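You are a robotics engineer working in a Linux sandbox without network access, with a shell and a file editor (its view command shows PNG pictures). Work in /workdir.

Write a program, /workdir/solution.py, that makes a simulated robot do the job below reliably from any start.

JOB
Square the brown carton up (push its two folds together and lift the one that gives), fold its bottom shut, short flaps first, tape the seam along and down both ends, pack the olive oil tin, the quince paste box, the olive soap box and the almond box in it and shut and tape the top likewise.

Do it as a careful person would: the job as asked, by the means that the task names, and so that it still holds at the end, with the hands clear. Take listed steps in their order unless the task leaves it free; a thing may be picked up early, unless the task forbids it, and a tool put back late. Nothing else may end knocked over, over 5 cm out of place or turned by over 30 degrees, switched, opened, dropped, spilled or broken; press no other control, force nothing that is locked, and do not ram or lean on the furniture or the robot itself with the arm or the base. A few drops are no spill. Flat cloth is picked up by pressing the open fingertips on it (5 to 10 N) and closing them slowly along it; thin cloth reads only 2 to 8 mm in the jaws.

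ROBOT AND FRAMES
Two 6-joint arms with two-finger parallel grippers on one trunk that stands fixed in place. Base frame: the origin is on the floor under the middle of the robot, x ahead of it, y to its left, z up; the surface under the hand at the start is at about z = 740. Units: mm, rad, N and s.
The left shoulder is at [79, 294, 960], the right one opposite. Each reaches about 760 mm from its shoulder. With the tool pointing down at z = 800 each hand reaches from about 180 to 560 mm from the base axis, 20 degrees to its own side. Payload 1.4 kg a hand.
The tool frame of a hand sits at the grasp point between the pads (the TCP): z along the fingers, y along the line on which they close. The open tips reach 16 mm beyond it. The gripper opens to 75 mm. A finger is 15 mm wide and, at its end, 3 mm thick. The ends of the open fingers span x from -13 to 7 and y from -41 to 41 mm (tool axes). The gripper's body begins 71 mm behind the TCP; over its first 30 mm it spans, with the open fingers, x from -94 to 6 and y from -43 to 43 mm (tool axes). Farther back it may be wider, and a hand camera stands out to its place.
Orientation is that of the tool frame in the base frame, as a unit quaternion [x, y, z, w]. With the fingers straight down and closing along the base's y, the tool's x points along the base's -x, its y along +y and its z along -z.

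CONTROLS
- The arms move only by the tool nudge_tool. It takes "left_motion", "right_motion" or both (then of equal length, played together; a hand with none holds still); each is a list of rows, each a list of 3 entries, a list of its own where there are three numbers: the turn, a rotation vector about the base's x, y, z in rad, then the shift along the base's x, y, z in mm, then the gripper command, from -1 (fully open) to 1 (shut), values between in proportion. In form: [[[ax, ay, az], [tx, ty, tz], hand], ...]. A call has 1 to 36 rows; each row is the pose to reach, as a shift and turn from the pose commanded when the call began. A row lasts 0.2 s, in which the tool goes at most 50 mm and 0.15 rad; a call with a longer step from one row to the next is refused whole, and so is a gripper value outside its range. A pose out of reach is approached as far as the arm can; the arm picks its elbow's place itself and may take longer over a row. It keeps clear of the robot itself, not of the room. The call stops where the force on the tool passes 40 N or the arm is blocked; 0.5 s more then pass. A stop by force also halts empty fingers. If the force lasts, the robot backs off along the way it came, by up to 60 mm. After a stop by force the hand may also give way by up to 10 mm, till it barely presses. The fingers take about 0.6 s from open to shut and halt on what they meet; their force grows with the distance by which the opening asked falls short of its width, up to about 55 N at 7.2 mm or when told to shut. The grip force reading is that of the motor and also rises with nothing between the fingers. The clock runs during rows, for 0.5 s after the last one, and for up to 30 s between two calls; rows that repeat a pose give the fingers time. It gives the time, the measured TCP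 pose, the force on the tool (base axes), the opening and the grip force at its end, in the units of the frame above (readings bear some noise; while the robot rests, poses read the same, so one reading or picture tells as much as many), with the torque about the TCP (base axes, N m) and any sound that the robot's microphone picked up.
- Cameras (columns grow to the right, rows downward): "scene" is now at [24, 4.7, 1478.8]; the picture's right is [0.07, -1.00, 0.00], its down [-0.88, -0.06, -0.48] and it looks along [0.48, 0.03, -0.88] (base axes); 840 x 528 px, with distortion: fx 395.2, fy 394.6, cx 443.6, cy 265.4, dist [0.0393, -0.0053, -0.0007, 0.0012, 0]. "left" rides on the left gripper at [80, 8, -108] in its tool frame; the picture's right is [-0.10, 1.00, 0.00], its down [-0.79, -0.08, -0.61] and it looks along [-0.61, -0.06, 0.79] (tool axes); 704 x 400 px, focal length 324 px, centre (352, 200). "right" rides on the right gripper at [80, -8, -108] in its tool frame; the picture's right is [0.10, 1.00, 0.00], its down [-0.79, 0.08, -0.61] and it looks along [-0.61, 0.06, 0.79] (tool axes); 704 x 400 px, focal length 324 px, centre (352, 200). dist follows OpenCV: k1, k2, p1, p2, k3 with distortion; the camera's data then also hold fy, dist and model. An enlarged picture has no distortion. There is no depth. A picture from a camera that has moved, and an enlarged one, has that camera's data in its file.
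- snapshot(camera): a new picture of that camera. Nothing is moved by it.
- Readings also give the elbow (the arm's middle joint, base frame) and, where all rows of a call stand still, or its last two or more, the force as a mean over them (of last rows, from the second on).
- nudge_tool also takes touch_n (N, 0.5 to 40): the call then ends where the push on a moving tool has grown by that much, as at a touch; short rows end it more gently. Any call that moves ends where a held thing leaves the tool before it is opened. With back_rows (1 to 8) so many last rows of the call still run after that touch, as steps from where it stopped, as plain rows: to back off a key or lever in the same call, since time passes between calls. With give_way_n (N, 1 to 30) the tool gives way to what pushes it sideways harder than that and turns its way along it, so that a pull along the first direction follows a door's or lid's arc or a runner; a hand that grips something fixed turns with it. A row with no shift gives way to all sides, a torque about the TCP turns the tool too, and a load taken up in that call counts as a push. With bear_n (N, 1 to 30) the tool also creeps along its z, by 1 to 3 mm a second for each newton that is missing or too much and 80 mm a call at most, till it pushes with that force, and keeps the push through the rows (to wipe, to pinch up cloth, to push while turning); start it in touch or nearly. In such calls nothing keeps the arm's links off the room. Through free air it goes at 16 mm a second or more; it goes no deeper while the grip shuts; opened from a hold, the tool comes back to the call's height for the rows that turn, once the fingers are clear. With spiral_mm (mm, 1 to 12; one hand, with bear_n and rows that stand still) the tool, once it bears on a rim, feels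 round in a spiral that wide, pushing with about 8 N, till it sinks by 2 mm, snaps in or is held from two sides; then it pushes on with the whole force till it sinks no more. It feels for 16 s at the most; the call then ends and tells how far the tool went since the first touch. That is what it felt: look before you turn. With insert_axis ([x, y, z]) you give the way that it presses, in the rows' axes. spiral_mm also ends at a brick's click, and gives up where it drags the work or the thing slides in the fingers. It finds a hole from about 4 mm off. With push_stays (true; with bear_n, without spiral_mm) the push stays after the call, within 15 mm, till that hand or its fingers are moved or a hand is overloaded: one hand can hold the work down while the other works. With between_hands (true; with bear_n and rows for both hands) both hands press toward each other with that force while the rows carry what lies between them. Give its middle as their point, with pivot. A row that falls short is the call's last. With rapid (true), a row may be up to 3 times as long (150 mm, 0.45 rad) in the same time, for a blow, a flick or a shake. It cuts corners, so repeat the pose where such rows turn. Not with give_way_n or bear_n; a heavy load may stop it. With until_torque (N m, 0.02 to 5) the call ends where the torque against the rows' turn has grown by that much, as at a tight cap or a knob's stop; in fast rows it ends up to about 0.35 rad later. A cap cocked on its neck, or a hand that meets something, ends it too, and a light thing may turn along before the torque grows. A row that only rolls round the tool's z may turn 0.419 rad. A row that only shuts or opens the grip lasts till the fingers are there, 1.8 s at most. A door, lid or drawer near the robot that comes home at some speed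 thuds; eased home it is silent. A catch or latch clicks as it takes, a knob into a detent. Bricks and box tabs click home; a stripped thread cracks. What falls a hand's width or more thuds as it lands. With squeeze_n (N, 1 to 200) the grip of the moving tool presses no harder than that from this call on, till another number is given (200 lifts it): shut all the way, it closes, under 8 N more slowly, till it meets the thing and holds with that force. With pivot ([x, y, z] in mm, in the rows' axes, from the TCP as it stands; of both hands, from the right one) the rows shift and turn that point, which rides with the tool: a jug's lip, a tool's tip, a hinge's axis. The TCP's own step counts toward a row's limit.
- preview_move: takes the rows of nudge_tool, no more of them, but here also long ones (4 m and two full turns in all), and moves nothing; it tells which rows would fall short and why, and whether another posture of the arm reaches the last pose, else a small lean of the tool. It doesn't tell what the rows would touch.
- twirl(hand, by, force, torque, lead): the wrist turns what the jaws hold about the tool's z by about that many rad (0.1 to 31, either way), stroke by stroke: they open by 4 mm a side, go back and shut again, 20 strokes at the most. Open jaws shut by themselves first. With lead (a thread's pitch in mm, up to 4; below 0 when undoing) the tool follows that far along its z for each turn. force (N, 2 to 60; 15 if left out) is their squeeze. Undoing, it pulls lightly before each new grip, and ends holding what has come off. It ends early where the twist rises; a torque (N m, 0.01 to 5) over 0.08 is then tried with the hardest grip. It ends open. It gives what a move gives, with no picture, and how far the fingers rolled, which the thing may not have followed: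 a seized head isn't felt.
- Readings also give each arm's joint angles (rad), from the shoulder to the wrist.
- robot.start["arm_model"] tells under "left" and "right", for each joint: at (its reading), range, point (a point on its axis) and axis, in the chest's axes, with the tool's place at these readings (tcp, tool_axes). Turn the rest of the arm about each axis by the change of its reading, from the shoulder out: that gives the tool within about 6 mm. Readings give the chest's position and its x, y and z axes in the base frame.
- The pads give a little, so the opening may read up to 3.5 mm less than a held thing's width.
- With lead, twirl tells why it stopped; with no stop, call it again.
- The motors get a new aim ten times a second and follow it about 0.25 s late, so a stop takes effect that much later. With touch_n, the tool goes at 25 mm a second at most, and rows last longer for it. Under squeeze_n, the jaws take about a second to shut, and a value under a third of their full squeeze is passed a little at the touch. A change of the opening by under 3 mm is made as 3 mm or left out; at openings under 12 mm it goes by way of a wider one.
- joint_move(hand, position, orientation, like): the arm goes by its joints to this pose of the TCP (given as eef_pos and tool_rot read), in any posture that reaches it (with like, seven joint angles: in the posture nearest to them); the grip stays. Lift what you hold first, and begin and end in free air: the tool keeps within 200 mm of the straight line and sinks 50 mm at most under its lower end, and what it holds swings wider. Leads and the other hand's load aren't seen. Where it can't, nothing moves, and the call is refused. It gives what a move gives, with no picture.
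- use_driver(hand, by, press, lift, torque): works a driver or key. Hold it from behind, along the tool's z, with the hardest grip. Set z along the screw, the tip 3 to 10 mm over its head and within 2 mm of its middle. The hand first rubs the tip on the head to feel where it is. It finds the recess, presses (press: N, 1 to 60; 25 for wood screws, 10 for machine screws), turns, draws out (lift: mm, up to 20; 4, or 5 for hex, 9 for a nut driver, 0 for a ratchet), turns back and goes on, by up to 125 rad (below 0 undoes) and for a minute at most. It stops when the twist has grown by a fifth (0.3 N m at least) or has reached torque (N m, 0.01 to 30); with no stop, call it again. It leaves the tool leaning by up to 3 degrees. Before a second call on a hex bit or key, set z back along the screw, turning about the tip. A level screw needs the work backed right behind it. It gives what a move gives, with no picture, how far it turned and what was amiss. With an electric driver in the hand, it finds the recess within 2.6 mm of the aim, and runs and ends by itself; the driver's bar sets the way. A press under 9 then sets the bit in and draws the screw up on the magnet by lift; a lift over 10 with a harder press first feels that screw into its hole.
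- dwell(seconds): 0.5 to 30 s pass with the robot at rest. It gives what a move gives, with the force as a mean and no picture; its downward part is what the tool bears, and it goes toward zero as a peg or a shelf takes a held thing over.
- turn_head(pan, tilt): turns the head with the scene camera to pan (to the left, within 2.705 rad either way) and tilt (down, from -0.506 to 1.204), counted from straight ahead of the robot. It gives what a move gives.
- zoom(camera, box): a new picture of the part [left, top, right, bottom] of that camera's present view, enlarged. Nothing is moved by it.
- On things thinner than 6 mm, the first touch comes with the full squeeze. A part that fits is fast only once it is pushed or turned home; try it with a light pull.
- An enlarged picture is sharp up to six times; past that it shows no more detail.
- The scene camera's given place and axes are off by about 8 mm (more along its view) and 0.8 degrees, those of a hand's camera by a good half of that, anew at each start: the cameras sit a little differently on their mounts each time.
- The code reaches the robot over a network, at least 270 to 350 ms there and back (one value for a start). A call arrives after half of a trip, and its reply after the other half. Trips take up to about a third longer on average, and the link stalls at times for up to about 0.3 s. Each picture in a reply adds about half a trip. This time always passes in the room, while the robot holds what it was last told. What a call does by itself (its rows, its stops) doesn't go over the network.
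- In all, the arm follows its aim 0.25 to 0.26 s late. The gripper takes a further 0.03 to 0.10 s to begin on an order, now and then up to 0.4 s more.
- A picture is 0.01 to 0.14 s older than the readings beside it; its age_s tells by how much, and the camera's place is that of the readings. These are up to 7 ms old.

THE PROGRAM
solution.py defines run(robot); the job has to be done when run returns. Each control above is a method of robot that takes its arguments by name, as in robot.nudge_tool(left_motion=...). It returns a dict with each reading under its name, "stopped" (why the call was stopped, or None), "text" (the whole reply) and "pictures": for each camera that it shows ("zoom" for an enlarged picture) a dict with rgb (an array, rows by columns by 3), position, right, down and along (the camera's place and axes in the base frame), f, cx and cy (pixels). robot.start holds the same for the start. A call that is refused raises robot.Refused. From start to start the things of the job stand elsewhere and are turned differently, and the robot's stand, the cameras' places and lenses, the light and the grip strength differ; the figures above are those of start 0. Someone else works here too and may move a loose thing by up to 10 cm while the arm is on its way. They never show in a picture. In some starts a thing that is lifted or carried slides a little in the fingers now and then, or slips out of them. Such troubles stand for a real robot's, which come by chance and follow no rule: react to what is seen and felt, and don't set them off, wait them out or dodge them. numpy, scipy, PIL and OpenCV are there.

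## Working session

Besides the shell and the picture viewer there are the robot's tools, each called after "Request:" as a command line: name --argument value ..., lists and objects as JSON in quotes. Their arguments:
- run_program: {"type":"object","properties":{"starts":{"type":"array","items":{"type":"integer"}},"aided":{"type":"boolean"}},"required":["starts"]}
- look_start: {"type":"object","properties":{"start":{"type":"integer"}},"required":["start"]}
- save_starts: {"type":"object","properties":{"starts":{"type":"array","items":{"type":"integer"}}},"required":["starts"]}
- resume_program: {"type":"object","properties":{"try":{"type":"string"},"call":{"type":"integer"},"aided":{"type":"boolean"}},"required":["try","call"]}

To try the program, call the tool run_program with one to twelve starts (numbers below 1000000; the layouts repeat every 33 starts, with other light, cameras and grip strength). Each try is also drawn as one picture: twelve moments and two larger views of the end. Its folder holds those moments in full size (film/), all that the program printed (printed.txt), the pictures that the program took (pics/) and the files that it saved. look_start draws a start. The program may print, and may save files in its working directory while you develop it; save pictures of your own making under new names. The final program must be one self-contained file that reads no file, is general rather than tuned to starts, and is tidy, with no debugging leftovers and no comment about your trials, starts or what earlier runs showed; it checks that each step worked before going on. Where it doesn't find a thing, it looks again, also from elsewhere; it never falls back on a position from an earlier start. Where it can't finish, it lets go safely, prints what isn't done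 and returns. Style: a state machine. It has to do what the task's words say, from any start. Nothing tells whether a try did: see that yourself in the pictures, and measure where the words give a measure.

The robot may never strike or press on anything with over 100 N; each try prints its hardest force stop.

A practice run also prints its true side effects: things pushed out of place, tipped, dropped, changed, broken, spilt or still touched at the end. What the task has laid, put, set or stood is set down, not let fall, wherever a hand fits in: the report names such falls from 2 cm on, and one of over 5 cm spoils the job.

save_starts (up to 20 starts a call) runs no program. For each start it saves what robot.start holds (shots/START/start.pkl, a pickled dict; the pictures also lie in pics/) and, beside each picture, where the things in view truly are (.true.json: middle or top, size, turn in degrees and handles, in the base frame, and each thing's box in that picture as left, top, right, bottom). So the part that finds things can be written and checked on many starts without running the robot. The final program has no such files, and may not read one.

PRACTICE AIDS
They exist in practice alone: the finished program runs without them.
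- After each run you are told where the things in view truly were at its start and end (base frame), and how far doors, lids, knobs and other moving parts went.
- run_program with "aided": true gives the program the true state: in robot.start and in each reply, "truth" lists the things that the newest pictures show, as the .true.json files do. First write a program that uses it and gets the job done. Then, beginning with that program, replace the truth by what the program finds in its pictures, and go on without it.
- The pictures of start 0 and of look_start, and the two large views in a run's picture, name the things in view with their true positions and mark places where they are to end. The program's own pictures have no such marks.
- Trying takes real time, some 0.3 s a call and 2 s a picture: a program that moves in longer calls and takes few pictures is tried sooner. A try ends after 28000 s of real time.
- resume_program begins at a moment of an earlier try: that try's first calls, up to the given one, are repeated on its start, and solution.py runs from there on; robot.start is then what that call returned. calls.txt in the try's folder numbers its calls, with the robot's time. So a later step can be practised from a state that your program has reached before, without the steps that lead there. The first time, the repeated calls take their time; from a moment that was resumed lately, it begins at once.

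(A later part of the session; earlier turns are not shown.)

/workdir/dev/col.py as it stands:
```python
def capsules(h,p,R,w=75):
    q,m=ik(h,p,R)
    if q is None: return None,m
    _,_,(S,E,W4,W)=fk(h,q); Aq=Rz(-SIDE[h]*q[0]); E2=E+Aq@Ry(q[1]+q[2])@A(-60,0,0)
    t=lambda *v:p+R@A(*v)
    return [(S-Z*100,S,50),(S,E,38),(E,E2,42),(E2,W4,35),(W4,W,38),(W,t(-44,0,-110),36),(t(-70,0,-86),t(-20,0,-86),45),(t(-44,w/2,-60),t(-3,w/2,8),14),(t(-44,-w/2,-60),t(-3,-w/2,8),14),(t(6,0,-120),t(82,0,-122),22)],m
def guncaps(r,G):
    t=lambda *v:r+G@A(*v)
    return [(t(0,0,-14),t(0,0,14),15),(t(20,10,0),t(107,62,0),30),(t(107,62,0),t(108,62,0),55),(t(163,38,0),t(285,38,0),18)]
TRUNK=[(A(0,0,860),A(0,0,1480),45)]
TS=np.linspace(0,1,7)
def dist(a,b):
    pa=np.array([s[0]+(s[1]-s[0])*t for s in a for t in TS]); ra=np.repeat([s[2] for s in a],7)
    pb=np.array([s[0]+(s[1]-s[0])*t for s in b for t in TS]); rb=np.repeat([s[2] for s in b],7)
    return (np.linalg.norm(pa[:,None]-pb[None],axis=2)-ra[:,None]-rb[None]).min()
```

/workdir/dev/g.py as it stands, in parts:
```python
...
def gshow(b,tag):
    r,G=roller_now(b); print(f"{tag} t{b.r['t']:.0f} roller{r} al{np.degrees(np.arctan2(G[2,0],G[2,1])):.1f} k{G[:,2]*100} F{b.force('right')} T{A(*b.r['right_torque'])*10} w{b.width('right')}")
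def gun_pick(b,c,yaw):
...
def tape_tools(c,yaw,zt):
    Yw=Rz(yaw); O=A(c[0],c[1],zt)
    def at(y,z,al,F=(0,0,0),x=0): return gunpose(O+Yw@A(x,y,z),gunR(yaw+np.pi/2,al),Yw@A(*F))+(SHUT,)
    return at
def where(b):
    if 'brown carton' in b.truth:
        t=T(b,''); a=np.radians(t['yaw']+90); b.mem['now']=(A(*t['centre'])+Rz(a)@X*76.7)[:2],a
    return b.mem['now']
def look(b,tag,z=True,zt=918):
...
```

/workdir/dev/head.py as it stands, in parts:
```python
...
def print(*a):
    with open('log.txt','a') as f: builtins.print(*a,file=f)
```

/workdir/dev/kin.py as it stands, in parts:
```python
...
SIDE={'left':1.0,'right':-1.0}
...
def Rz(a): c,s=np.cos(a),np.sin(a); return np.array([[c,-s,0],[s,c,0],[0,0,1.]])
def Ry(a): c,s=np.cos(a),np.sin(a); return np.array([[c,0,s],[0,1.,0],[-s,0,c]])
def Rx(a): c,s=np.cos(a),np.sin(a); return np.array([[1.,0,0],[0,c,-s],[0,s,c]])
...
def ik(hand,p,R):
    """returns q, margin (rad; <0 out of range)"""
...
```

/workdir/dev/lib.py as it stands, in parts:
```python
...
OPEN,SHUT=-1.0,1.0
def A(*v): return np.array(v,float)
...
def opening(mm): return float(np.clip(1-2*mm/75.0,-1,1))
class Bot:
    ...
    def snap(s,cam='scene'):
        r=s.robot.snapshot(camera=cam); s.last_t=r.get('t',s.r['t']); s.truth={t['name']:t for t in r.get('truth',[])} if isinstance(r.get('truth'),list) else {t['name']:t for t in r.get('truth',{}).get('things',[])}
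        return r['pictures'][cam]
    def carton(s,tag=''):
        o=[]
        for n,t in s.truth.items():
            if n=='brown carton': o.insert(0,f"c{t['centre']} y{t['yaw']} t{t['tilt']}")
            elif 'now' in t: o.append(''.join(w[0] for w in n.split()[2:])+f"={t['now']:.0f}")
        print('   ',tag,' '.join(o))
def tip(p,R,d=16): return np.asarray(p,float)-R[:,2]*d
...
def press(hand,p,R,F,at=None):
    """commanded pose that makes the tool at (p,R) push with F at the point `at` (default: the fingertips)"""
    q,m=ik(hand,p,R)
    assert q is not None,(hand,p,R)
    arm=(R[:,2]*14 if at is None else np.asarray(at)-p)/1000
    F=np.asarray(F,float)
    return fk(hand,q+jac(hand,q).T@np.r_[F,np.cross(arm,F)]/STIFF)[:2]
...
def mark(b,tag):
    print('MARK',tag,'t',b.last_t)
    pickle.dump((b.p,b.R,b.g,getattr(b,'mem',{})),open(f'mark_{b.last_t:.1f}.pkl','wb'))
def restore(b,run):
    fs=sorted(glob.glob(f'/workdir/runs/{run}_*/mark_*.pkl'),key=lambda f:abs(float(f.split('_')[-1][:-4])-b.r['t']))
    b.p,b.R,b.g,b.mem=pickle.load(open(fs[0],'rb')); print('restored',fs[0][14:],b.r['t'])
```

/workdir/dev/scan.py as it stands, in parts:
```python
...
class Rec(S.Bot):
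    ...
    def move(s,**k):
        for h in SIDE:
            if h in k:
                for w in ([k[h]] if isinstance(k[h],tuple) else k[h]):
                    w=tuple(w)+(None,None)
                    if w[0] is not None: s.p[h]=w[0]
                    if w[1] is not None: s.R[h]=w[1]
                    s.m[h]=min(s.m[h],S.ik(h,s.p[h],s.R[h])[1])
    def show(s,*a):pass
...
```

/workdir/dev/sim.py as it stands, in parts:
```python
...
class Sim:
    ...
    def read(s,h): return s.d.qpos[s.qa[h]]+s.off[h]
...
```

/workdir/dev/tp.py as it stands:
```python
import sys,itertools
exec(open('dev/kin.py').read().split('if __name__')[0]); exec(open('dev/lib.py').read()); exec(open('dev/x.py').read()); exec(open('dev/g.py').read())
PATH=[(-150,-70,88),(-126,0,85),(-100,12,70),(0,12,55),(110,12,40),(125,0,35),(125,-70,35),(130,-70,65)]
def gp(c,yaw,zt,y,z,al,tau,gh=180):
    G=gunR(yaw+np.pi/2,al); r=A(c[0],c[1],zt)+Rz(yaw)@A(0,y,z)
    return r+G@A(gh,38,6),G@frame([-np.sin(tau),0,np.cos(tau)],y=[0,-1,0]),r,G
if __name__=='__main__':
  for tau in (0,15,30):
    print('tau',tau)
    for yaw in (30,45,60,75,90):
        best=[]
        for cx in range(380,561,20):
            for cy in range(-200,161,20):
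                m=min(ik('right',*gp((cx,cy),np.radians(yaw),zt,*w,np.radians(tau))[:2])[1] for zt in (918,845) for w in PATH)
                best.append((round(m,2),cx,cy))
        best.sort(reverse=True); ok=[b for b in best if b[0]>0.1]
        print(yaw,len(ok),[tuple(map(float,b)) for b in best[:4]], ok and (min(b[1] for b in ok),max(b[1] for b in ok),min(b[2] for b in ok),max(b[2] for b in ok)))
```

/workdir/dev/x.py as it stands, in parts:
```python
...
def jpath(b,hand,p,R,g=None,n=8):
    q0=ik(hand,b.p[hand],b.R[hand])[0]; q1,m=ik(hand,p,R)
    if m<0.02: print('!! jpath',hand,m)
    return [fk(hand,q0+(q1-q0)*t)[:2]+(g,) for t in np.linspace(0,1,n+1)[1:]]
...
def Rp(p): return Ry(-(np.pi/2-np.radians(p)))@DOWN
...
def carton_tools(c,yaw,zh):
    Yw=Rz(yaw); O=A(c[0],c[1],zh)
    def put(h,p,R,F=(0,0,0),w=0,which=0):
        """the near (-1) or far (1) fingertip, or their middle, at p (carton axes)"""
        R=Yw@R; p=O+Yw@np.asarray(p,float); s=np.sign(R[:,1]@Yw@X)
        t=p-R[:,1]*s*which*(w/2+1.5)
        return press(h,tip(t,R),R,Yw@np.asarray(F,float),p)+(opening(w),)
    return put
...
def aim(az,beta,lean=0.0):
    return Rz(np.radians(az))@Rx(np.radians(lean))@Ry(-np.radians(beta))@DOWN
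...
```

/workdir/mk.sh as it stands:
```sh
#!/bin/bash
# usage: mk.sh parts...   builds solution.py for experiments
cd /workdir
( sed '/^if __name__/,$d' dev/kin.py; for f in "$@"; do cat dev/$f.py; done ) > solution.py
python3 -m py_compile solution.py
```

Request:
resume_program --try "058_start24" --call 71 --aided true

```text
start 24: the program ran to its end; ended at 224 s after 25 calls; force stops 0; side effects: produce carton is still touched; produce carton left bottom is still touched; parcel gun is still touched; produce carton back bottom is still touched; produce carton front bottom is still touched; picture: runs/065_start24/film.png
truly, at the start (base frame, mm): brown carton middle [476.0, -173.0, 742.0], turned -91.0 degrees; olive oil tin middle [433.0, 90.0, 759.0], turned -55.0 degrees; brown carton inside top [431.0, -172.0, 818.0], turned -91.0 degrees; quince paste box middle [453.0, 250.0, 756.0], turned -12.0 degrees; olive soap box middle [578.0, 66.0, 755.0], turned 79.0 degrees; almond box middle [581.0, 227.0, 759.0], turned -165.0 degrees; brown carton left bottom flap middle [391.0, -136.0, 748.0], turned to 0.0 degrees (shut 90.0, open 0.0); brown carton front bottom flap middle [387.0, -171.0, 742.0], turned to 0.0 degrees (shut 90.0, open 0.0); brown carton left wall middle [476.0, -137.0, 748.0], turned to 2.0 degrees (shut 90.0, open 0.0); brown carton back bottom flap middle [385.0, -321.0, 751.0], turned to 0.0 degrees (shut 90.0, open 0.0); brown carton back wall middle [474.0, -322.0, 751.0], turned to 178.0 degrees (shut 90.0, open 0.0); brown carton left top flap middle [561.0, -138.0, 748.0], turned to 0.0 degrees (shut 90.0, open 0.0); brown carton front top flap middle [565.0, -174.0, 742.0], turned to 0.0 degrees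 (shut 90.0, open 0.0); brown carton back top flap middle [563.0, -323.0, 751.0], turned to 0.0 degrees (shut 90.0, open 0.0); green tape gun middle [520.0, -512.0, 769.0], turned 15.0 degrees
truly, at the end (base frame, mm): brown carton middle [443.0, -48.0, 866.0], turned -93.0 degrees; olive oil tin middle [346.0, 324.0, 759.0], turned -56.0 degrees; brown carton inside top [520.0, -52.0, 911.0], turned -93.0 degrees; quince paste box middle [453.0, 250.0, 756.0], turned -12.0 degrees; olive soap box middle [601.0, 222.0, 755.0], turned 41.0 degrees; almond box middle [595.0, 291.0, 759.0], turned -165.0 degrees; brown carton front bottom flap middle [479.0, -50.0, 932.0], turned to 67.2 degrees (shut 90.0, open 0.0); brown carton left bottom flap middle [522.0, 21.0, 900.0], turned to 110.3 degrees (shut 90.0, open 0.0); brown carton left wall middle [526.0, 56.0, 866.0], turned to 87.4 degrees (shut 90.0, open 0.0); green tape gun middle [516.0, -253.0, 973.0], turned -10.0 degrees; brown carton back bottom flap middle [568.0, -61.0, 942.0], turned to 48.9 degrees (shut 90.0, open 0.0); brown carton right bottom flap middle [518.0, -129.0, 911.0], turned to 92.7 degrees (shut 90.0, open 0.0); brown carton back wall middle [596.0, -62.0, 866.0], turned to 92.6 degrees (shut 90.0, open 0.0); brown carton front top flap middle [443.0, -48.0, 778.0], turned to 0.0 degrees (shut 90.0, open 0.0); brown carton left top flap middle [526.0, 56.0, 782.0], turned to 0.0 degrees (shut 90.0, open 0.0); brown carton right wall middle [515.0, -167.0, 866.0], turned to 87.4 degrees (shut 90.0, open 0.0)
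truly, parts that move: brown carton left bottom flap turns from 90 (shut) to 0 (open) degrees: 0 at the start, 0 to 110.3 on the way, 110.3 at the end; brown carton front bottom flap turns from 90 (shut) to 0 (open) degrees: 0 at the start, 0 to 90.4 on the way, 67.2 at the end; brown carton left wall turns from 90 (shut) to 0 (open) degrees: 2 at the start, 2 to 87.4 on the way, 87.4 at the end; brown carton back bottom flap turns from 90 (shut) to 0 (open) degrees: 0 at the start, 0 to 90.4 on the way, 48.9 at the end; brown carton back wall turns from 90 (shut) to 0 (open) degrees: 178 at the start, 92.6 to 178 on the way, 92.6 at the end; brown carton left top flap turns from 90 (shut) to 0 (open) degrees: 0 at the start, 0 to 0 on the way, 0 at the end; brown carton front top flap turns from 90 (shut) to 0 (open) degrees: 0 at the start, -11.5 to 0.5 on the way, 0 at the end; brown carton back top flap turns from 90 (shut) to 0 (open) degrees: 0 at the start, 0 to 0 on the way, 0 at the end
```

```bash
cd /workdir; ./lg 44; ./pm 6 3 520 'scene\|zoom'; tail -3 runs/065*/calls.txt
```

```text
/workdir/runs/065_start24
restored 058_start24/mark_172.8.pkl 173.1
    swivel c[424.0, -66.0, 865.0] y-84.0 t90 rbf=94 fbf=90 rw=87 lbf=95 bbf=53 lw=87 bw=93 ftf=-12 ltf=0
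swivel t183 l p[389.5  -6.  935.7] e[ 46.7 -33.7  65.7] a[ -9.7 -13.   -0.5] F[ 1.3 -0.2  9.5] w74.6
swivel t183 r p[ 461.7 -142.3  934.8] e[ 5.3 -2.9 33.8] a[ 0.9 -2.9 -0.6] F[-4.1 -1.4 11.1] w0.0
    swivel c[411.0, -67.0, 866.0] y-84.0 t90 lbf=95 fbf=90 lw=87 rbf=94 bbf=53 rw=87 ftf=-2 ltf=0 bw=93
misalign 0.22 (array([-0.7,  0.9,  1.5,  0.6,  1.3,  2. ]), np.float64(0.05092119058220401))
[ 485.7 -534.7  763. ]
at t205 r p[ 486.3 -533.8  761. ] e[ 8.2  1.  10.4] a[-1.   0.7 -0.4] F[ 1.9 -0.5  0.3] w74.9
shut t208 r p[ 485.6 -537.6  760.3] e[ 7.5 -2.8  9.7] a[-1.4  0.3 -0.5] F[ 1.1 -1.2  1. ] w21.8
up t211 r p[ 486.9 -535.1  859.5] e[-13.6   1.2 -26.2] a[-0.6  7.  -0.7] F[-0.1 -0.8 -5.3] w21.8
up t211 roller[ 664.3 -486.   858.9] al85.6 k[ -3.3  -1.4 -99.9] F[-0.1 -0.8 -5.3] T[-2.4  3.1  0.2] w21.8
{'name': 'green tape gun', 'centre': [549.0, -486.0, 862.0], 'size': [307.0, 125.0, 58.0], 'yaw': 26.0, 'tilt': 3, 'foot_top_z': [825.0, 900.0], 'handles': [[473.0, -542.0, 867.0]]}
swung t221 roller[ 521.8 -236.9  954.6] al80.8 k[99.9 -4.6  1.7] F[ 2.2  0.1 -2.6] T[1.4 0.  0.4] w21.8
before t223 roller[ 522.4 -201.4  875.9] al88.3 k[99.8 -5.8  2.3] F[ 0.  -0.1 -2.3] T[ 0.5  0.1 -0.1] w21.8
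     c[443.0, -48.0, 866.0] y-93.0 t90 fbf=67 lbf=110 lw=87 bbf=49 rbf=93 bw=93 ftf=0 ltf=0 rw=87
    gun [  19.3 -150.8  -83.3] 88 95 off [  8.8  -1.7 -41.2] L [-0.3  0.2 12.6] R [ 0.  -0.1 -2.3]
MARK gun t 223.2
94 223.2 s nudge_tool
95 223.5 s snapshot
96 224.0 s zoom
```

View /workdir/m.png

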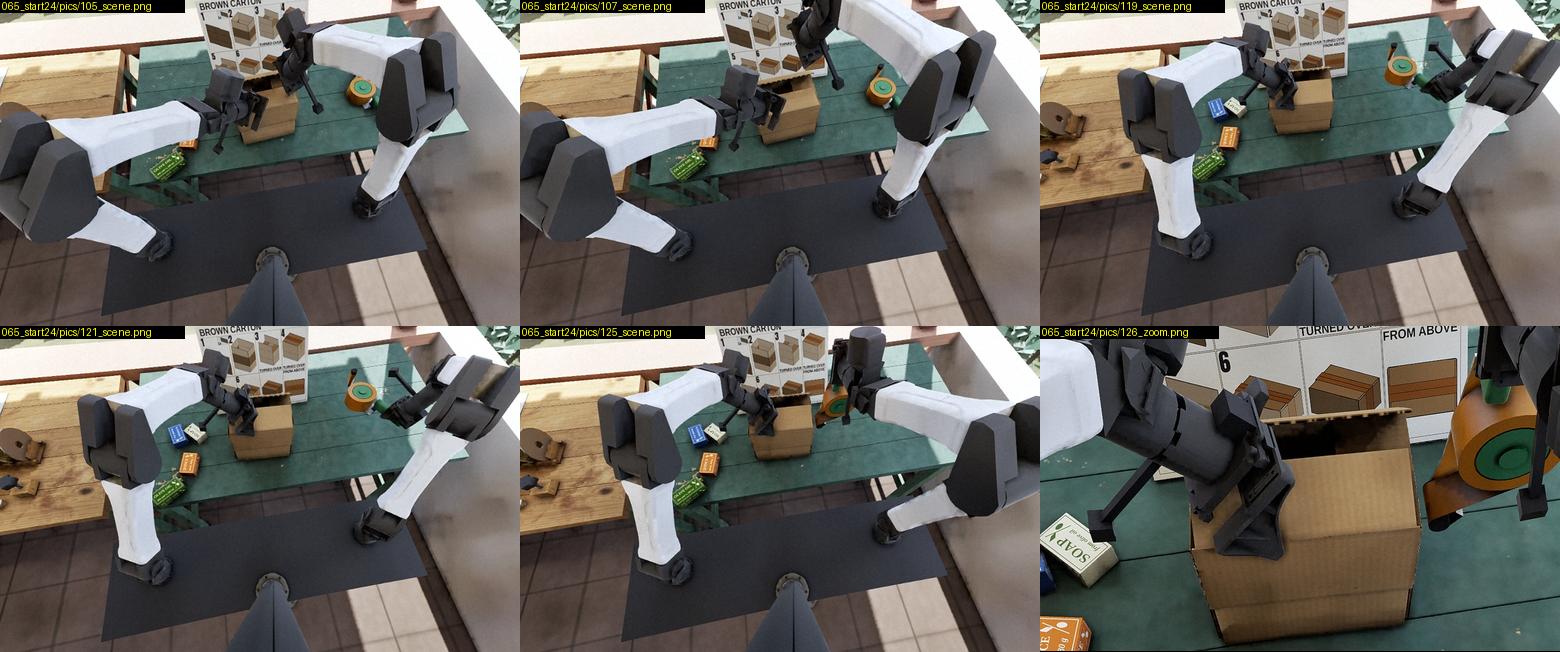

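```bash
cd /workdir; cat >> dev/col.py <<'E'
def cloud(p,R,w=0):
    P=[]
    for s in (-1,1):
        for t in (0.3,0.6,1): P+=[(-13-79*t,s*(w/2+3+10*t),16-70*t),(7,s*(w/2+3+20*t),16-76*t)]
        P+=[(x,43*s,z) for x in (-94,-44,6) for z in (-73,-101)]
        P+=[(x,8+22*s,z) for x in (65,100) for z in (-105,-140)]
    P+=[(-44+36*np.cos(a),36*np.sin(a),z) for a in np.arange(0,6.2,0.78) for z in (-110,-166,-200)]
    return p+np.array(P)@R.T
def boxgap(P,lo,hi):
    d=np.maximum(lo-P,P-hi); return np.where((d>0).any(1),np.linalg.norm(np.maximum(d,0),axis=1),d.max(1)).min()
E
cat > /tmp/s2.py <<'E'
import os; os.chdir('/workdir')
exec(open('dev/tp.py').read().rsplit('if __name__',1)[0]); exec(open('dev/col.py').read())
for h in SIDE:
  for c,yaw in (((480,-60),5),((460,-55),25),((440,-50),48),((480,-50),48)):
    out=[]
    for az in range(-130,131,10):
      for be in range(20,71,10):
        for le in ((0,) if h=='left' else range(-40,41,10)):
            Rc=aim(az,be,le); pc=tip(A(0,114*SIDE[h],-25),Rc)
            g=boxgap(cloud(pc,Rc,0),A(-79,-114,-200),A(79,114,55))
            if g<5: continue
            Yw=Rz(np.radians(yaw)); m=min(ik(h,A(*c,zt)+Yw@pc,Yw@Rc)[1] for zt in (918,845,960))
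            out.append((round(float(m),2),int(g),az,be,le))
    out.sort(reverse=True); print(h,c,yaw,out[:6])
E
python3 /tmp/s2.py
```

```text
left (480, -60) 5 [(0.58, 6, -80, 70, 0), (0.43, 7, -90, 70, 0), (0.33, 6, -100, 70, 0)]
left (460, -55) 25 [(0.63, 6, -100, 70, 0), (0.55, 7, -90, 70, 0), (0.43, 6, -80, 70, 0)]
left (440, -50) 48 [(0.28, 6, -80, 70, 0), (0.27, 6, -100, 70, 0), (0.24, 7, -90, 70, 0)]
left (480, -50) 48 [(0.37, 6, -100, 70, 0), (0.34, 6, -80, 70, 0), (0.33, 7, -90, 70, 0)]
right (480, -60) 5 [(0.89, 5, 20, 40, 30), (0.81, 6, 10, 30, 40), (0.79, 5, 30, 40, 30), (0.78, 5, 0, 20, 40), (0.76, 8, 30, 50, 30), (0.75, 7, 30, 60, 30)]
right (460, -55) 25 [(0.62, 5, 20, 40, 30), (0.6, 5, 30, 60, 20), (0.59, 8, 30, 50, 30), (0.54, 6, 20, 50, 40), (0.51, 7, 30, 60, 30), (0.51, 6, 40, 60, 20)]
right (440, -50) 48 [(0.38, 5, 30, 60, 20), (0.29, 5, 40, 70, 10), (0.27, 5, 30, 70, 30), (0.21, 6, 30, 70, 40), (0.02, 7, 30, 60, 30), (-0.07, 9, 40, 70, 20)]
right (480, -50) 48 [(0.24, 5, 30, 70, 30), (-0.04, 5, 40, 70, 10), (-0.04, 5, 30, 60, 20), (-0.2, 6, 30, 70, 40), (-0.32, 9, 40, 70, 20), (-0.33, 7, 30, 60, 30)]
```

```bash
cd /workdir; cat > /tmp/s3.py <<'E'
import os; os.chdir('/workdir')
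exec(open('dev/tp.py').read().rsplit('if __name__',1)[0]); exec(open('dev/col.py').read())
out=[]
for cx in (440,480,520):
 for cy in (-120,-80,-40):
  for yaw in (0,10,20):
   best=(-9,)
   for sgn in (1,-1):
    for r0 in range(-130,-49,10):
     for cone in (0,10,20):
      Yw=Rz(np.radians(yaw)); m=9; low=999
      for t in np.linspace(0,1,9):
        z=np.interp(t,[0,0.25,0.8,1],[863,900,900,802])
        Rend=Rx(-np.radians(cone)*-1)@aim(-90,90)@Rz(np.radians(sgn*(r0+180)))
        for s2 in (1,-1):
            Rr=Ry(s2*np.pi*(1-t))
            if np.allclose(Ry(s2*0.3)@aim(-90,90),aim(-90,90)@Rz(-sgn*0.3)): break
        R=Yw@Rr@Rend; p=tip(A(cx,cy,z)+Yw@A(0,114,0),R)
        m=min(m,ik('left',p,R)[1]); low=min(low,cloud(p,R,50)[:,2].min())
      if low>755 and m>best[0]: best=(round(float(m),2),sgn,r0,cone,int(low),R[:,2].round(2))
   print(cx,cy,yaw,best)
E
python3 /tmp/s3.py
```

```text
440 -120 0 (-0.41, 1, -100, 10, 767, array([ 0. , -1. , -0.2]))
440 -120 10 (-0.4, 1, -80, 10, 759, array([ 0.2, -1. , -0.2]))
440 -120 20 (-0.48, 1, -80, 10, 759, array([ 0.3, -0.9, -0.2]))
440 -80 0 (-0.71, 1, -110, 10, 768, array([ 0. , -1. , -0.2]))
440 -80 10 (-0.52, 1, -80, 10, 759, array([ 0.2, -1. , -0.2]))
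440 -80 20 (-0.57, 1, -80, 10, 759, array([ 0.3, -0.9, -0.2]))
440 -40 0 (-1.1, -1, -110, 10, 761, array([ 0. , -1. , -0.2]))
440 -40 10 (-0.67, 1, -90, 10, 767, array([ 0.2, -1. , -0.2]))
440 -40 20 (-0.66, 1, -80, 10, 759, array([ 0.3, -0.9, -0.2]))
480 -120 0 (-0.3, 1, -100, 10, 767, array([ 0. , -1. , -0.2]))
480 -120 10 (-0.28, 1, -80, 10, 759, array([ 0.2, -1. , -0.2]))
480 -120 20 (-0.35, 1, -80, 10, 759, array([ 0.3, -0.9, -0.2]))
480 -80 0 (-0.69, 1, -110, 10, 768, array([ 0. , -1. , -0.2]))
480 -80 10 (-0.39, 1, -90, 10, 767, array([ 0.2, -1. , -0.2]))
480 -80 20 (-0.43, 1, -80, 10, 759, array([ 0.3, -0.9, -0.2]))
480 -40 0 (-0.89, 1, -90, 20, 755, array([ 0. , -0.9, -0.3]))
480 -40 10 (-0.54, 1, -110, 10, 768, array([ 0.2, -1. , -0.2]))
480 -40 20 (-0.52, 1, -80, 10, 759, array([ 0.3, -0.9, -0.2]))
520 -120 0 (-0.18, 1, -90, 10, 767, array([ 0. , -1. , -0.2]))
520 -120 10 (-0.15, 1, -90, 10, 767, array([ 0.2, -1. , -0.2]))
520 -120 20 (-0.22, 1, -80, 10, 759, array([ 0.3, -0.9, -0.2]))
520 -80 0 (-0.6, 1, -100, 10, 767, array([ 0. , -1. , -0.2]))
520 -80 10 (-0.26, 1, -80, 10, 759, array([ 0.2, -1. , -0.2]))
520 -80 20 (-0.3, 1, -80, 10, 759, array([ 0.3, -0.9, -0.2]))
520 -40 0 (-0.66, 1, -90, 10, 767, array([ 0. , -1. , -0.2]))
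520 -40 10 (-0.41, 1, -100, 10, 767, array([ 0.2, -1. , -0.2]))
520 -40 20 (-0.38, 1, -80, 10, 759, array([ 0.3, -0.9, -0.2]))
```

```bash
cd /workdir; cat > /tmp/s3.py <<'E'
import os; os.chdir('/workdir')
exec(open('dev/tp.py').read().rsplit('if __name__',1)[0]); exec(open('dev/col.py').read())
for h in ('left','right'):
 for cx,cy,yaw in ((480,-60,0),(480,-60,10),(440,-60,5),(480,0,-10),(480,0,0)):
   res=[]; s=SIDE[h]
   for sgn in (1,-1):
    for r0 in range(-180,180,15):
      Yw=Rz(np.radians(yaw)); ms=[]; ds=[]
      for t in np.linspace(0,1,7):
        z=np.interp(t,[0,0.25,0.8,1],[866,915,915,799]); best=(-9,0)
        for d in range(-40,36,5):
            R=Yw@Ry(np.radians(r0+sgn*180*t))@aim(-90*s,90-d); p=tip(A(cx,cy,z)+Yw@A(0,114*s,0),R)
            m=ik(h,p,R)[1]
            if m>best[0] and cloud(p,R,50)[:,2].min()>755: best=(m,d)
        ms.append(best[0]); ds.append(best[1])
        if best[0]<-0.1: break
      res.append((round(float(min(ms)),2),sgn,r0,ds))
   res.sort(reverse=True); print(h,cx,cy,yaw,res[:3])
E
python3 /tmp/s3.py
```

```text
left 480 -60 0 [(0.15, 1, 15, [35, 15, -5, -30, -35, -40, -40]), (0.15, 1, -15, [35, 30, 15, -5, -30, -35, -40]), (0.15, -1, 165, [-40, -35, -30, -5, 15, 30, 35])]
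left 480 -60 10 [(0.12, -1, 135, [-40, -10, 0, 30, 35, 35, 35]), (0.1, -1, 120, [-35, 0, 0, 35, 35, 35, 35]), (0.03, 1, -30, [35, 35, 35, 0, 0, -35, -40])]
left 440 -60 5 [(0.18, -1, 135, [-35, -10, 0, 25, 35, 35, 35]), (0.11, 1, -30, [35, 35, 35, 0, 0, -35, -40]), (0.11, -1, 150, [-40, -35, 0, 0, 35, 35, 35])]
left 480 0 -10 [(-0.06, 1, 105, [-40, -40, -40, 5, -15, -10, 25]), (-0.12, 1, 150, [-40, -40, -20, -15]), (-0.12, 1, 120, [-40, -40, -40, -20, -15])]
left 480 0 0 [(-0.03, 1, 165, [-30, -30, -5, 0, 20, 35, 35]), (-0.03, 1, 135, [-30, -30, -25, -5, 0, 15, 35]), (-0.03, 1, 105, [-25, -30, -30, -25, -5, 0, 15])]
right 480 -60 0 [(-0.06, 1, 15, [35, 10, 0, -40, -40, -40, -40]), (-0.06, 1, -15, [35, 35, 10, 0, -40, -40, -40]), (-0.06, -1, 165, [-40, -40, -40, 0, 10, 35, 35])]
right 480 -60 10 [(-0.05, 1, 165, [-40, -15, -10, -10, 35, 35, 35]), (-0.05, 1, 150, [-40, -40, -5, -10, 25, 35, 35]), (-0.05, 1, 135, [-40, -40, -15, -10, -10, 35, 35])]
right 440 -60 5 [(-0.06, 1, 15, [35, 20, 5, -40, -40, -40, -40]), (-0.06, -1, -165, [-40, -40, -40, -40, 5, 20, 35]), (-0.08, 1, -15, [35, 35, 20, 5, -40, -40, -40])]
right 480 0 -10 [(0.14, 1, 15, [35, 25, 0, -15, -35, -40, -40]), (0.14, 1, -15, [35, 35, 20, 0, -15, -35, -40]), (0.14, 1, -30, [35, 35, 30, 0, -5, -35, -40])]
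right 480 0 0 [(-0.03, 1, 165, [-30, -30, -5, 0, 20, 35, 35]), (-0.03, 1, 135, [-30, -30, -25, -5, 0, 15, 35]), (-0.03, 1, 30, [15, 0, -15, -30, -30, -30, -40])]
```

```bash
cd /workdir; cat > /tmp/s3.py <<'E'
import os; os.chdir('/workdir')
exec(open('dev/tp.py').read().rsplit('if __name__',1)[0]); exec(open('dev/col.py').read())
for cx,cy,yaw in ((420,0,0),(460,0,0),(420,-50,5),(460,-50,5),(500,-50,5),(440,-50,20)):
  for h in ('left','right'):
   res=[]; s=SIDE[h]
   for sgn in (1,):
    for r0 in range(-180,180,10):
     for d in (-45,-35,-25,25,30,35):
      Yw=Rz(np.radians(yaw)); m=9
      for zs in ([866,900,890,860,817],[817,835,850,840,797]):
       for t,z in zip(np.linspace(0,1,5),zs):
            R=Yw@Ry(np.radians(r0+sgn*90*t))@aim(-90*s,90-d); p=tip(A(cx,cy,z)+Yw@A(0,114*s,0),R)
            m=min(m,ik(h,p,R)[1],(cloud(p,R,50)[:,2].min()-750)/20)
       if m<-0.2: break
      res.append((round(float(m),2),r0,d))
   res.sort(reverse=True); print(h,cx,cy,yaw,res[:5])
E
python3 /tmp/s3.py
```

```text
left 420 0 0 [(0.25, 120, -45), (0.11, 130, -45), (0.1, -50, 30), (0.1, -60, 35), (0.1, -60, 30)]
right 420 0 0 [(0.25, 120, -45), (0.16, -50, 25), (0.12, -60, 25), (0.11, 130, -45), (0.1, -50, 30)]
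left 460 0 0 [(0.2, -60, 30), (0.19, 120, -45), (0.14, -60, 35), (0.1, 110, -45), (0.05, 110, -35)]
right 460 0 0 [(0.25, -60, 25), (0.2, -60, 30), (0.19, 120, -45), (0.14, -60, 35), (0.1, 110, -45)]
left 420 -50 5 [(0.31, -40, 30), (0.31, -50, 35), (0.24, -50, 30), (0.2, -40, 35), (0.06, 140, -45)]
right 420 -50 5 [(0.2, 110, -45), (0.16, -70, 25), (0.11, -70, 30), (0.07, 120, -45), (0.05, 110, -35)]
left 460 -50 5 [(0.36, -50, 30), (0.29, -50, 35), (0.16, -60, 35), (0.12, -60, 30), (0.11, -40, 30)]
right 460 -50 5 [(0.15, 100, -35), (0.14, 110, -45), (0.05, 110, -35), (0.05, -70, 35), (0.03, -70, 30)]
left 500 -50 5 [(0.29, -60, 35), (0.26, -60, 30), (0.17, -50, 30), (0.12, 120, -45), (0.12, 110, -45)]
right 500 -50 5 [(0.18, 100, -35), (0.14, 100, -45), (0.05, -80, 25), (0.04, -80, 30), (-0.03, 90, -35)]
left 440 -50 20 [(0.35, -40, 35), (0.32, -40, 30), (0.26, -30, 35), (0.23, -30, 30), (0.22, -50, 35)]
right 440 -50 20 [(0.02, 90, -35), (-0.08, 90, -45), (-0.09, 100, -45), (-0.12, 110, -45), (-0.17, 110, -35)]
```

```bash
cd /workdir; cat >> dev/g.py <<'E'
def clamp(h,c,yaw,roll=0.0,F=0.0,gap=0.0,lift=0.0):
    Yw=Rz(yaw); s=SIDE[h]
    R=Yw@(Ry(np.radians(roll))@aim(-90,60) if h=='left' else aim(30,55,25))
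    return press(h,tip(c+Yw@A(0,s*(115+gap),0),R),R,Yw@A(0,-s*F,lift))+(opening(60) if h=='left' else SHUT,)
def both(*poses): return {h:[clamp(h,*p) for p in poses] for h in SIDE}
def swivel(b,c,yaw,c1,yaw1,z,up=12,F=7):
    c=A(c[0],c[1],z); c1=A(c1[0],c1[1],z)
    b.move(**{h:jpath(b,h,*clamp(h,c+Z*70,yaw,0,0,45)) for h in SIDE})
    b.move(**both((c,yaw,0,0,20),(c,yaw,0,0,3)),speed=100,hold=1); b.show('beside')
    b.move(**both((c,yaw,0,F)),speed=60,hold=1); b.show('clamp'); b.snap(); b.carton('clamp')
    b.move(**both((c+Z*up,yaw,0,F,0,1),*[(c+(c1-c)*t+Z*up,yaw+(yaw1-yaw)*t,0,F,0,1) for t in np.linspace(0,1,6)[1:]]),speed=80,turn=0.4,hold=1); b.snap(); b.carton('turned'); b.show('turned')
    b.move(**both((c1-Z*4,yaw1,0,F),(c1,yaw1,0,0),(c1,yaw1,0,0,25),(c1+Z*70,yaw1,0,0,45)),speed=80,hold=1); b.snap(); b.carton('free')
E
cat > dev/e2.py <<'E'
def run(robot):
    b=Bot(robot); restore(b,'058'); b.snap(); c,yaw=where(b)
    put=carton_tools(c,yaw,916.5)
    def hold(y,Fy=0,F=14,z=4): return put('left',A(0,y,z),aim(-90,50),(0,-Fy,-F),75)
    b.move(left=[hold(70,0,0,4),hold(70,0,0,70),hold(160,0,0,70)],speed=100); b.snap(); c,yaw=where(b)
    swivel(b,c,yaw,A(445,-55),np.radians(48),885); c,yaw=where(b); mark(b,'swivel')
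    put=carton_tools(c,yaw,916.5)
    b.move(left=[hold(150,0,0,75),hold(20,0,0,75),hold(20,0,0,45),hold(20,0,6,8),hold(20,0,16)],speed=100,hold=1)
    b.move(right=jpath(b,'right',A(380,-330,1050),Rp(60)))
    gun_pick(b,A(520,-512),np.radians(15)); b.snap(); c,yaw=where(b)
    at=tape_tools(c,yaw,918)
    b.move(right=jpath(b,'right',*at(-190,30,80),12),turn=0.5,hold=2); gshow(b,'swung')
    b.move(right=at(-150,-55,88),hold=2); look(b,'before'); mark(b,'gun')
E
./mk.sh head lib x g e2
```

```text
(no output)
```

Request:
resume_program --try "058_start24" --call 71 --aided true

```text
start 24: the program crashed; ended at 190 s after 9 calls; force stops 0; side effects: produce carton front bottom is still touched; picture: runs/066_start24/film.png
truly, at the start (base frame, mm): brown carton middle [476.0, -173.0, 742.0], turned -91.0 degrees; olive oil tin middle [433.0, 90.0, 759.0], turned -55.0 degrees; brown carton inside top [431.0, -172.0, 818.0], turned -91.0 degrees; quince paste box middle [453.0, 250.0, 756.0], turned -12.0 degrees; olive soap box middle [578.0, 66.0, 755.0], turned 79.0 degrees; almond box middle [581.0, 227.0, 759.0], turned -165.0 degrees; brown carton left bottom flap middle [391.0, -136.0, 748.0], turned to 0.0 degrees (shut 90.0, open 0.0); brown carton front bottom flap middle [387.0, -171.0, 742.0], turned to 0.0 degrees (shut 90.0, open 0.0); brown carton left wall middle [476.0, -137.0, 748.0], turned to 2.0 degrees (shut 90.0, open 0.0); brown carton back bottom flap middle [385.0, -321.0, 751.0], turned to 0.0 degrees (shut 90.0, open 0.0); brown carton back wall middle [474.0, -322.0, 751.0], turned to 178.0 degrees (shut 90.0, open 0.0); brown carton left top flap middle [561.0, -138.0, 748.0], turned to 0.0 degrees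 (shut 90.0, open 0.0); brown carton front top flap middle [565.0, -174.0, 742.0], turned to 0.0 degrees (shut 90.0, open 0.0); brown carton back top flap middle [563.0, -323.0, 751.0], turned to 0.0 degrees (shut 90.0, open 0.0); green tape gun middle [520.0, -512.0, 769.0], turned 15.0 degrees
truly, at the end (base frame, mm): brown carton middle [450.0, -106.0, 866.0], turned -70.0 degrees; olive oil tin middle [346.0, 324.0, 759.0], turned -56.0 degrees; brown carton inside top [522.0, -80.0, 911.0], turned -70.0 degrees; almond box middle [595.0, 291.0, 759.0], turned -165.0 degrees; brown carton front bottom flap middle [486.0, -94.0, 923.0], turned to 81.6 degrees (shut 90.0, open 0.0); brown carton right bottom flap middle [550.0, -152.0, 911.0], turned to 92.7 degrees (shut 90.0, open 0.0); brown carton back bottom flap middle [569.0, -71.0, 941.0], turned to 51.3 degrees (shut 90.0, open 0.0); brown carton right wall middle [561.0, -189.0, 866.0], turned to 87.4 degrees (shut 90.0, open 0.0); brown carton left bottom flap middle [497.0, -15.0, 910.0], turned to 94.2 degrees (shut 90.0, open 0.0); brown carton back wall middle [597.0, -61.0, 866.0], turned to 92.6 degrees (shut 90.0, open 0.0); brown carton left wall middle [486.0, 22.0, 866.0], turned to 87.4 degrees (shut 90.0, open 0.0); brown carton front top flap middle [450.0, -106.0, 778.0], turned to 0.1 degrees (shut 90.0, open 0.0); brown carton left top flap middle [486.0, 22.0, 782.0], turned to 0.0 degrees (shut 90.0, open 0.0); leaflet middle [803.0, -86.0, 873.0], turned -89.0 degrees; green tape gun middle [520.0, -512.0, 769.0], turned 15.0 degrees
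truly, parts that move: brown carton left bottom flap turns from 90 (shut) to 0 (open) degrees: 0 at the start, 0 to 94.6 on the way, 94.2 at the end; brown carton front bottom flap turns from 90 (shut) to 0 (open) degrees: 0 at the start, 0 to 90.4 on the way, 81.6 at the end; brown carton left wall turns from 90 (shut) to 0 (open) degrees: 2 at the start, 2 to 87.9 on the way, 87.4 at the end; brown carton back bottom flap turns from 90 (shut) to 0 (open) degrees: 0 at the start, 0 to 90.4 on the way, 51.3 at the end; brown carton back wall turns from 90 (shut) to 0 (open) degrees: 178 at the start, 92.1 to 178 on the way, 92.6 at the end; brown carton left top flap turns from 90 (shut) to 0 (open) degrees: 0 at the start, 0 to 0 on the way, 0 at the end; brown carton front top flap turns from 90 (shut) to 0 (open) degrees: 0 at the start, 0 to 0.5 on the way, 0.1 at the end; brown carton back top flap turns from 90 (shut) to 0 (open) degrees: 0 at the start, 0 to 0 on the way, 0 at the end
Traceback (most recent call last):
  File "solution.py", line 469, in run
    swivel(b,c,yaw,A(445,-55),np.radians(48),885); c,yaw=where(b); mark(b,'swivel')
    ~~~~~~^^^^^^^^^^^^^^^^^^^^^^^^^^^^^^^^^^^^^^^
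  File "solution.py", line 463, in swivel
    b.move(**both((c1-Z*4,yaw1,0,F),(c1,yaw1,0,0),(c1,yaw1,0,0,25),(c1+Z*70,yaw1,0,0,45)),speed=80,hold=1); b.snap(); b.carton('free')
             ~~~~^^^^^^^^^^^^^^^^^^^^^^^^^^^^^^^^^^^^^^^^^^^^^^^^^^^^^^^^^^^^^^^^^^^^^^^^
  File "solution.py", line 456, in both
    def both(*poses): return {h:[clamp(h,*p) for p in poses] for h in SIDE}
                                 ~~~~~^^^^^^
  File "solution.py", line 455, in clamp
    return press(h,tip(c+Yw@A(0,s*(115+gap),0),R),R,Yw@A(0,-s*F,lift))+(opening(60) if h=='left' else SHUT,)
           ~~~~~^^^^^^^^^^^^^^^^^^^^^^^^^^^^^^^^^^^^^^^^^^^^^^^^^^^^^^
  File "solution.py", line 176, in press
    assert q is not None,(hand,p,R)
           ^^^^^^^^^^^^^
AssertionError: ('right', array([ 550.1, -162.3,  893.3]), array([[-0.5, -0.9, -0.1],
       [-0.5,  0.2,  0.9],
       [-0.7,  0.4, -0.5]]))
```

```bash
cd /workdir; ./lg 44; ./pm 9 3 520 'scene\|zoom'; tail -3 runs/066*/calls.txt
```

```text
/workdir/runs/066_start24
restored 058_start24/mark_172.8.pkl 173.1
beside t183 l p[475.2  71.9 901.9] e[2.3 0.9 8.9] a[-0.7 -0.5 -0.6] F[-0.1  0.4  1.2] w59.7
beside t183 r p[ 506.4 -184.3  932.2] e[20.2  4.3 38.9] a[ 2.1 -6.9  1.1] F[ 1.4 -0.4  5.4] w0.0
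clamp t185 l p[469.   47.  910.5] e[0.4 3.3 2.5] a[0.4 0.5 0.2] F[-3.   0.6 -0.1] w59.7
clamp t185 r p[ 491.3 -156.7  933.2] e[21.7  0.3 33.2] a[ 1.5 -6.9 -0.6] F[-0.3 -1.3  3.9] w0.0
    clamp c[434.0, -120.0, 866.0] y-73.0 t90 rbf=93 fbf=90 lw=87 lbf=94 bbf=51 rw=87 bw=93 ltf=0 ftf=0
    turned c[450.0, -106.0, 866.0] y-70.0 t90 fbf=82 rbf=93 bbf=51 rw=87 lbf=94 bw=93 lw=87 ftf=0 ltf=0
turned t190 l p[373.3  12.8 949.8] e[2.4 1.4 0.5] a[ 0.2  0.3 -0.6] F[ 0.9 -1.2 -1.4] w59.7
turned t190 r p[ 512.3 -118.5  939.5] e[ 8.2  2.3 21.5] a[ 2.6 -1.2 -1.6] F[-4.3  0.2  1.3] w0.0
78 185.3 s snapshot
79 189.7 s nudge_tool
80 190.0 s snapshot
```

View /workdir/m.png

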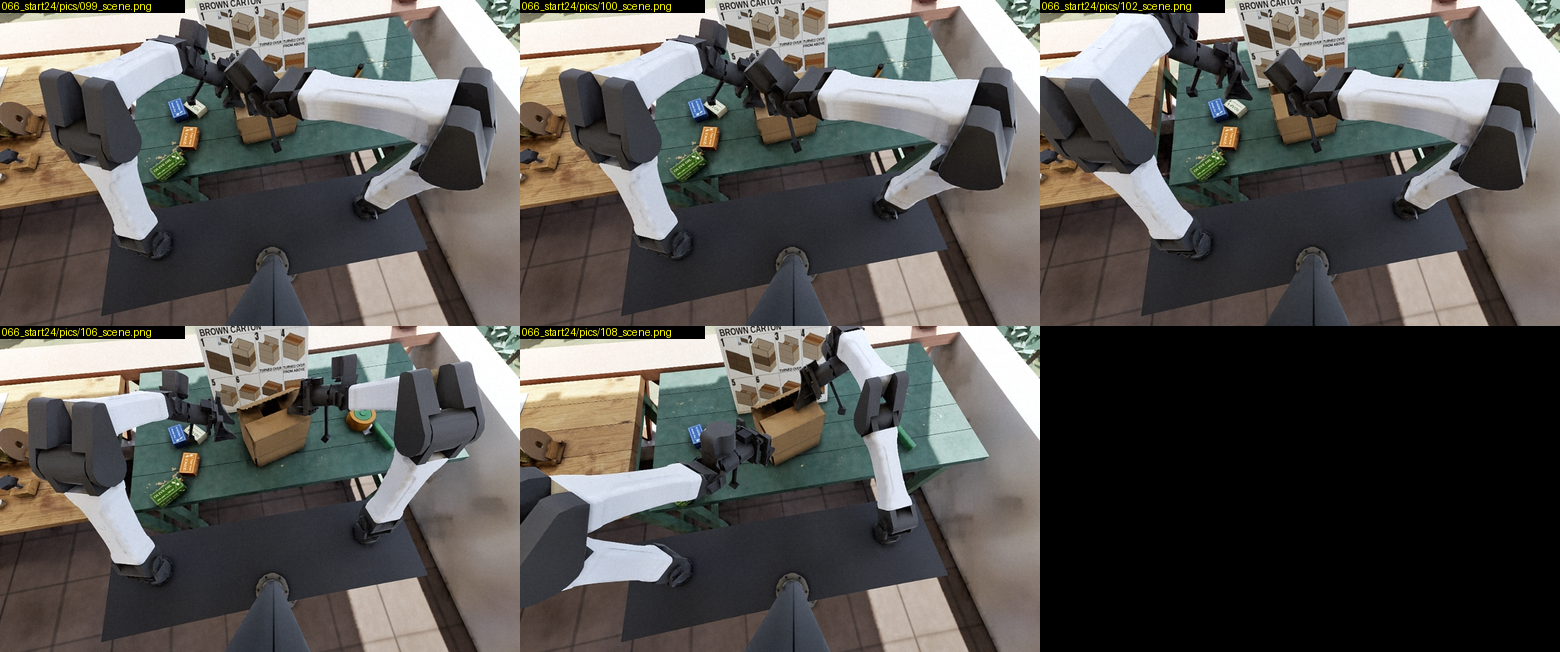

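```bash
cd /workdir; grep -n -i "finger\|wedge\|mesh" dev/sim.py | head -20; cat > /tmp/s2.py <<'E'
import os; os.chdir('/workdir')
exec(open('dev/tp.py').read().rsplit('if __name__',1)[0]); exec(open('dev/col.py').read())
h='right'
for c,yaw in (((440,-60),45),((440,-90),45),((440,-60),40),((410,-60),45)):
    out=[]
    for az in range(-20,71,10):
      for be in range(20,81,10):
        for le in range(-20,51,10):
            Rc=aim(az,be,le); pc=tip(A(0,114*SIDE[h],-28),Rc); P=cloud(pc,Rc,0)
            g=min(boxgap(P,A(-79,-114,-200),A(79,114,0)),boxgap(P,A(-60,-110,0),A(60,110,52)))
            if g<2 or P[:,2].min()<-90: continue
            Yw=Rz(np.radians(yaw)); m=min(ik(h,A(*c,zt)+Yw@(pc-Y*gap),Yw@Rc)[1] for zt in (918,845,960) for gap in (0,25))
            m2=min(ik(h,A(480,-70,zt)+pc,Rc)[1] for zt in (918,845,960))
            out.append((round(float(min(m,m2)),2),int(g),az,be,le))
    out.sort(reverse=True); print(h,c,yaw,out[:7])
E
python3 /tmp/s2.py
```

```text
15:      <geom name="{c}.tip{k}" type="mesh" mesh="tip{k}" mass=".02" {G}/><geom name="{c}.wedge{k}" type="mesh" mesh="mid{k}" mass=".02" {G}/><geom name="{c}.heel{k}" type="mesh" mesh="heel{k}" mass=".02" {G}/></body>''' for k,t in ((0,1),(1,-1)))
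43:        <asset>{''.join(f'<mesh name="{n}{k}" vertex="{mm(prism(v,t))}"/>' for n,v in S.items() for k,t in ((0,1),(1,-1)))}</asset>
139:            if t==7: i=m.geom_dataid[g]; v=m.mesh_vert[m.mesh_vertadr[i]:][:m.mesh_vertnum[i]]
right (440, -60) 45 [(0.51, 4, 30, 60, 10), (0.46, 2, 20, 50, 20), (0.43, 3, 20, 60, 30), (0.4, 2, 10, 50, 40), (0.38, 2, 30, 70, 0), (0.35, 4, 30, 70, 10), (0.35, 4, 20, 60, 40)]
right (440, -90) 45 [(0.48, 4, 30, 60, 10), (0.42, 3, 20, 60, 30), (0.35, 2, 30, 70, 0), (0.35, 2, 20, 50, 20), (0.32, 4, 30, 70, 10), (0.3, 2, 10, 60, 50), (0.29, 4, 40, 70, 0)]
right (440, -60) 40 [(0.64, 2, 20, 50, 20), (0.53, 4, 30, 60, 10), (0.51, 2, 10, 50, 40), (0.47, 5, 30, 60, 20), (0.46, 3, 20, 60, 30), (0.43, 4, 0, 40, 50), (0.41, 4, 20, 50, 30)]
right (410, -60) 45 [(0.56, 2, 20, 50, 20), (0.51, 4, 30, 60, 10), (0.49, 2, 10, 50, 40), (0.44, 5, 30, 60, 20), (0.43, 3, 20, 60, 30), (0.38, 2, 30, 70, 0), (0.36, 4, 20, 60, 40)]
```

```bash
cd /workdir; sed -i 's/else aim(30,55,25))/else aim(28,57,15))/; s/(c1,yaw1,0,0,25),(c1+Z\*70,yaw1,0,0,45))/(c1,yaw1,0,0,20),(c1+Z*70,yaw1,0,0,25))/' dev/g.py; sed -i "s/b.move(left=\[hold(70,0,0,4),hold(70,0,0,70),hold(160,0,0,70)\],speed=100)/b.move(right=jpath(b,'right',A(420,-260,1020),Rp(50))); b.move(left=[hold(70,0,0,4),hold(70,0,0,70),hold(160,0,0,70)],speed=100)/; s/A(445,-55),np.radians(48)/A(440,-65),np.radians(45)/" dev/e2.py; ./mk.sh head lib x g e2; python3 dev/dry.py 058_start24/mark_172.8.pkl 2>&1 | tail -5
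```

```text
                                          ~~~~^^^^^^^^^^^^
  File "/workdir/solution.py", line 439, in look
    G2=rot(Rz(psi)@X,np.radians(90-g['tilt']))@gunR(psi,al)
                                   ~^^^^^^^^
KeyError: 'tilt'
```

Request:
resume_program --try "058_start24" --call 71 --aided true

```text
start 24: the program ran to its end; ended at 235 s after 29 calls; force stops 0; side effects: produce carton back bottom is still touched; produce carton front bottom is still touched; parcel gun is still touched; picture: runs/067_start24/film.png
truly, at the start (base frame, mm): brown carton middle [476.0, -173.0, 742.0], turned -91.0 degrees; olive oil tin middle [433.0, 90.0, 759.0], turned -55.0 degrees; brown carton inside top [431.0, -172.0, 818.0], turned -91.0 degrees; quince paste box middle [453.0, 250.0, 756.0], turned -12.0 degrees; olive soap box middle [578.0, 66.0, 755.0], turned 79.0 degrees; almond box middle [581.0, 227.0, 759.0], turned -165.0 degrees; brown carton left bottom flap middle [391.0, -136.0, 748.0], turned to 0.0 degrees (shut 90.0, open 0.0); brown carton front bottom flap middle [387.0, -171.0, 742.0], turned to 0.0 degrees (shut 90.0, open 0.0); brown carton left wall middle [476.0, -137.0, 748.0], turned to 2.0 degrees (shut 90.0, open 0.0); brown carton back bottom flap middle [385.0, -321.0, 751.0], turned to 0.0 degrees (shut 90.0, open 0.0); brown carton back wall middle [474.0, -322.0, 751.0], turned to 178.0 degrees (shut 90.0, open 0.0); brown carton left top flap middle [561.0, -138.0, 748.0], turned to 0.0 degrees (shut 90.0, open 0.0); brown carton front top flap middle [565.0, -174.0, 742.0], turned to 0.0 degrees (shut 90.0, open 0.0); brown carton back top flap middle [563.0, -323.0, 751.0], turned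 to 0.0 degrees (shut 90.0, open 0.0); green tape gun middle [520.0, -512.0, 769.0], turned 15.0 degrees
truly, at the end (base frame, mm): brown carton middle [383.0, -125.0, 866.0], turned -45.0 degrees; olive oil tin middle [346.0, 324.0, 759.0], turned -56.0 degrees; quince paste box middle [453.0, 250.0, 756.0], turned -12.0 degrees; brown carton back bottom flap middle [472.0, -44.0, 935.0], turned to 61.4 degrees (shut 90.0, open 0.0); brown carton front bottom flap middle [409.0, -99.0, 929.0], turned to 71.9 degrees (shut 90.0, open 0.0); brown carton left bottom flap middle [386.0, -21.0, 910.0], turned to 94.4 degrees (shut 90.0, open 0.0); green tape gun middle [576.0, -217.0, 1006.0], turned -161.0 degrees; brown carton right bottom flap middle [493.0, -123.0, 911.0], turned to 92.8 degrees (shut 90.0, open 0.0); brown carton back wall middle [496.0, -20.0, 866.0], turned to 92.6 degrees (shut 90.0, open 0.0); brown carton left wall middle [360.0, 7.0, 866.0], turned to 87.4 degrees (shut 90.0, open 0.0); brown carton right wall middle [519.0, -151.0, 866.0], turned to 87.4 degrees (shut 90.0, open 0.0); brown carton back top flap middle [495.0, -20.0, 778.0], turned to 1.2 degrees (shut 90.0, open 0.0); brown carton left top flap middle [360.0, 7.0, 782.0], turned to 0.0 degrees (shut 90.0, open 0.0); brown carton front top flap middle [383.0, -124.0, 778.0], turned to 0.6 degrees (shut 90.0, open 0.0); leaflet middle [803.0, -86.0, 873.0], turned -89.0 degrees
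truly, parts that move: brown carton left bottom flap turns from 90 (shut) to 0 (open) degrees: 0 at the start, 0 to 94.6 on the way, 94.4 at the end; brown carton front bottom flap turns from 90 (shut) to 0 (open) degrees: 0 at the start, 0 to 86 on the way, 71.9 at the end; brown carton left wall turns from 90 (shut) to 0 (open) degrees: 2 at the start, 2 to 87.4 on the way, 87.4 at the end; brown carton back bottom flap turns from 90 (shut) to 0 (open) degrees: 0 at the start, 0 to 90.4 on the way, 61.4 at the end; brown carton back wall turns from 90 (shut) to 0 (open) degrees: 178 at the start, 92.6 to 178 on the way, 92.6 at the end; brown carton left top flap turns from 90 (shut) to 0 (open) degrees: 0 at the start, 0 to 0 on the way, 0 at the end; brown carton front top flap turns from 90 (shut) to 0 (open) degrees: 0 at the start, 0 to 0.6 on the way, 0.6 at the end; brown carton back top flap turns from 90 (shut) to 0 (open) degrees: 0 at the start, 0 to 1.2 on the way, 1.2 at the end
```

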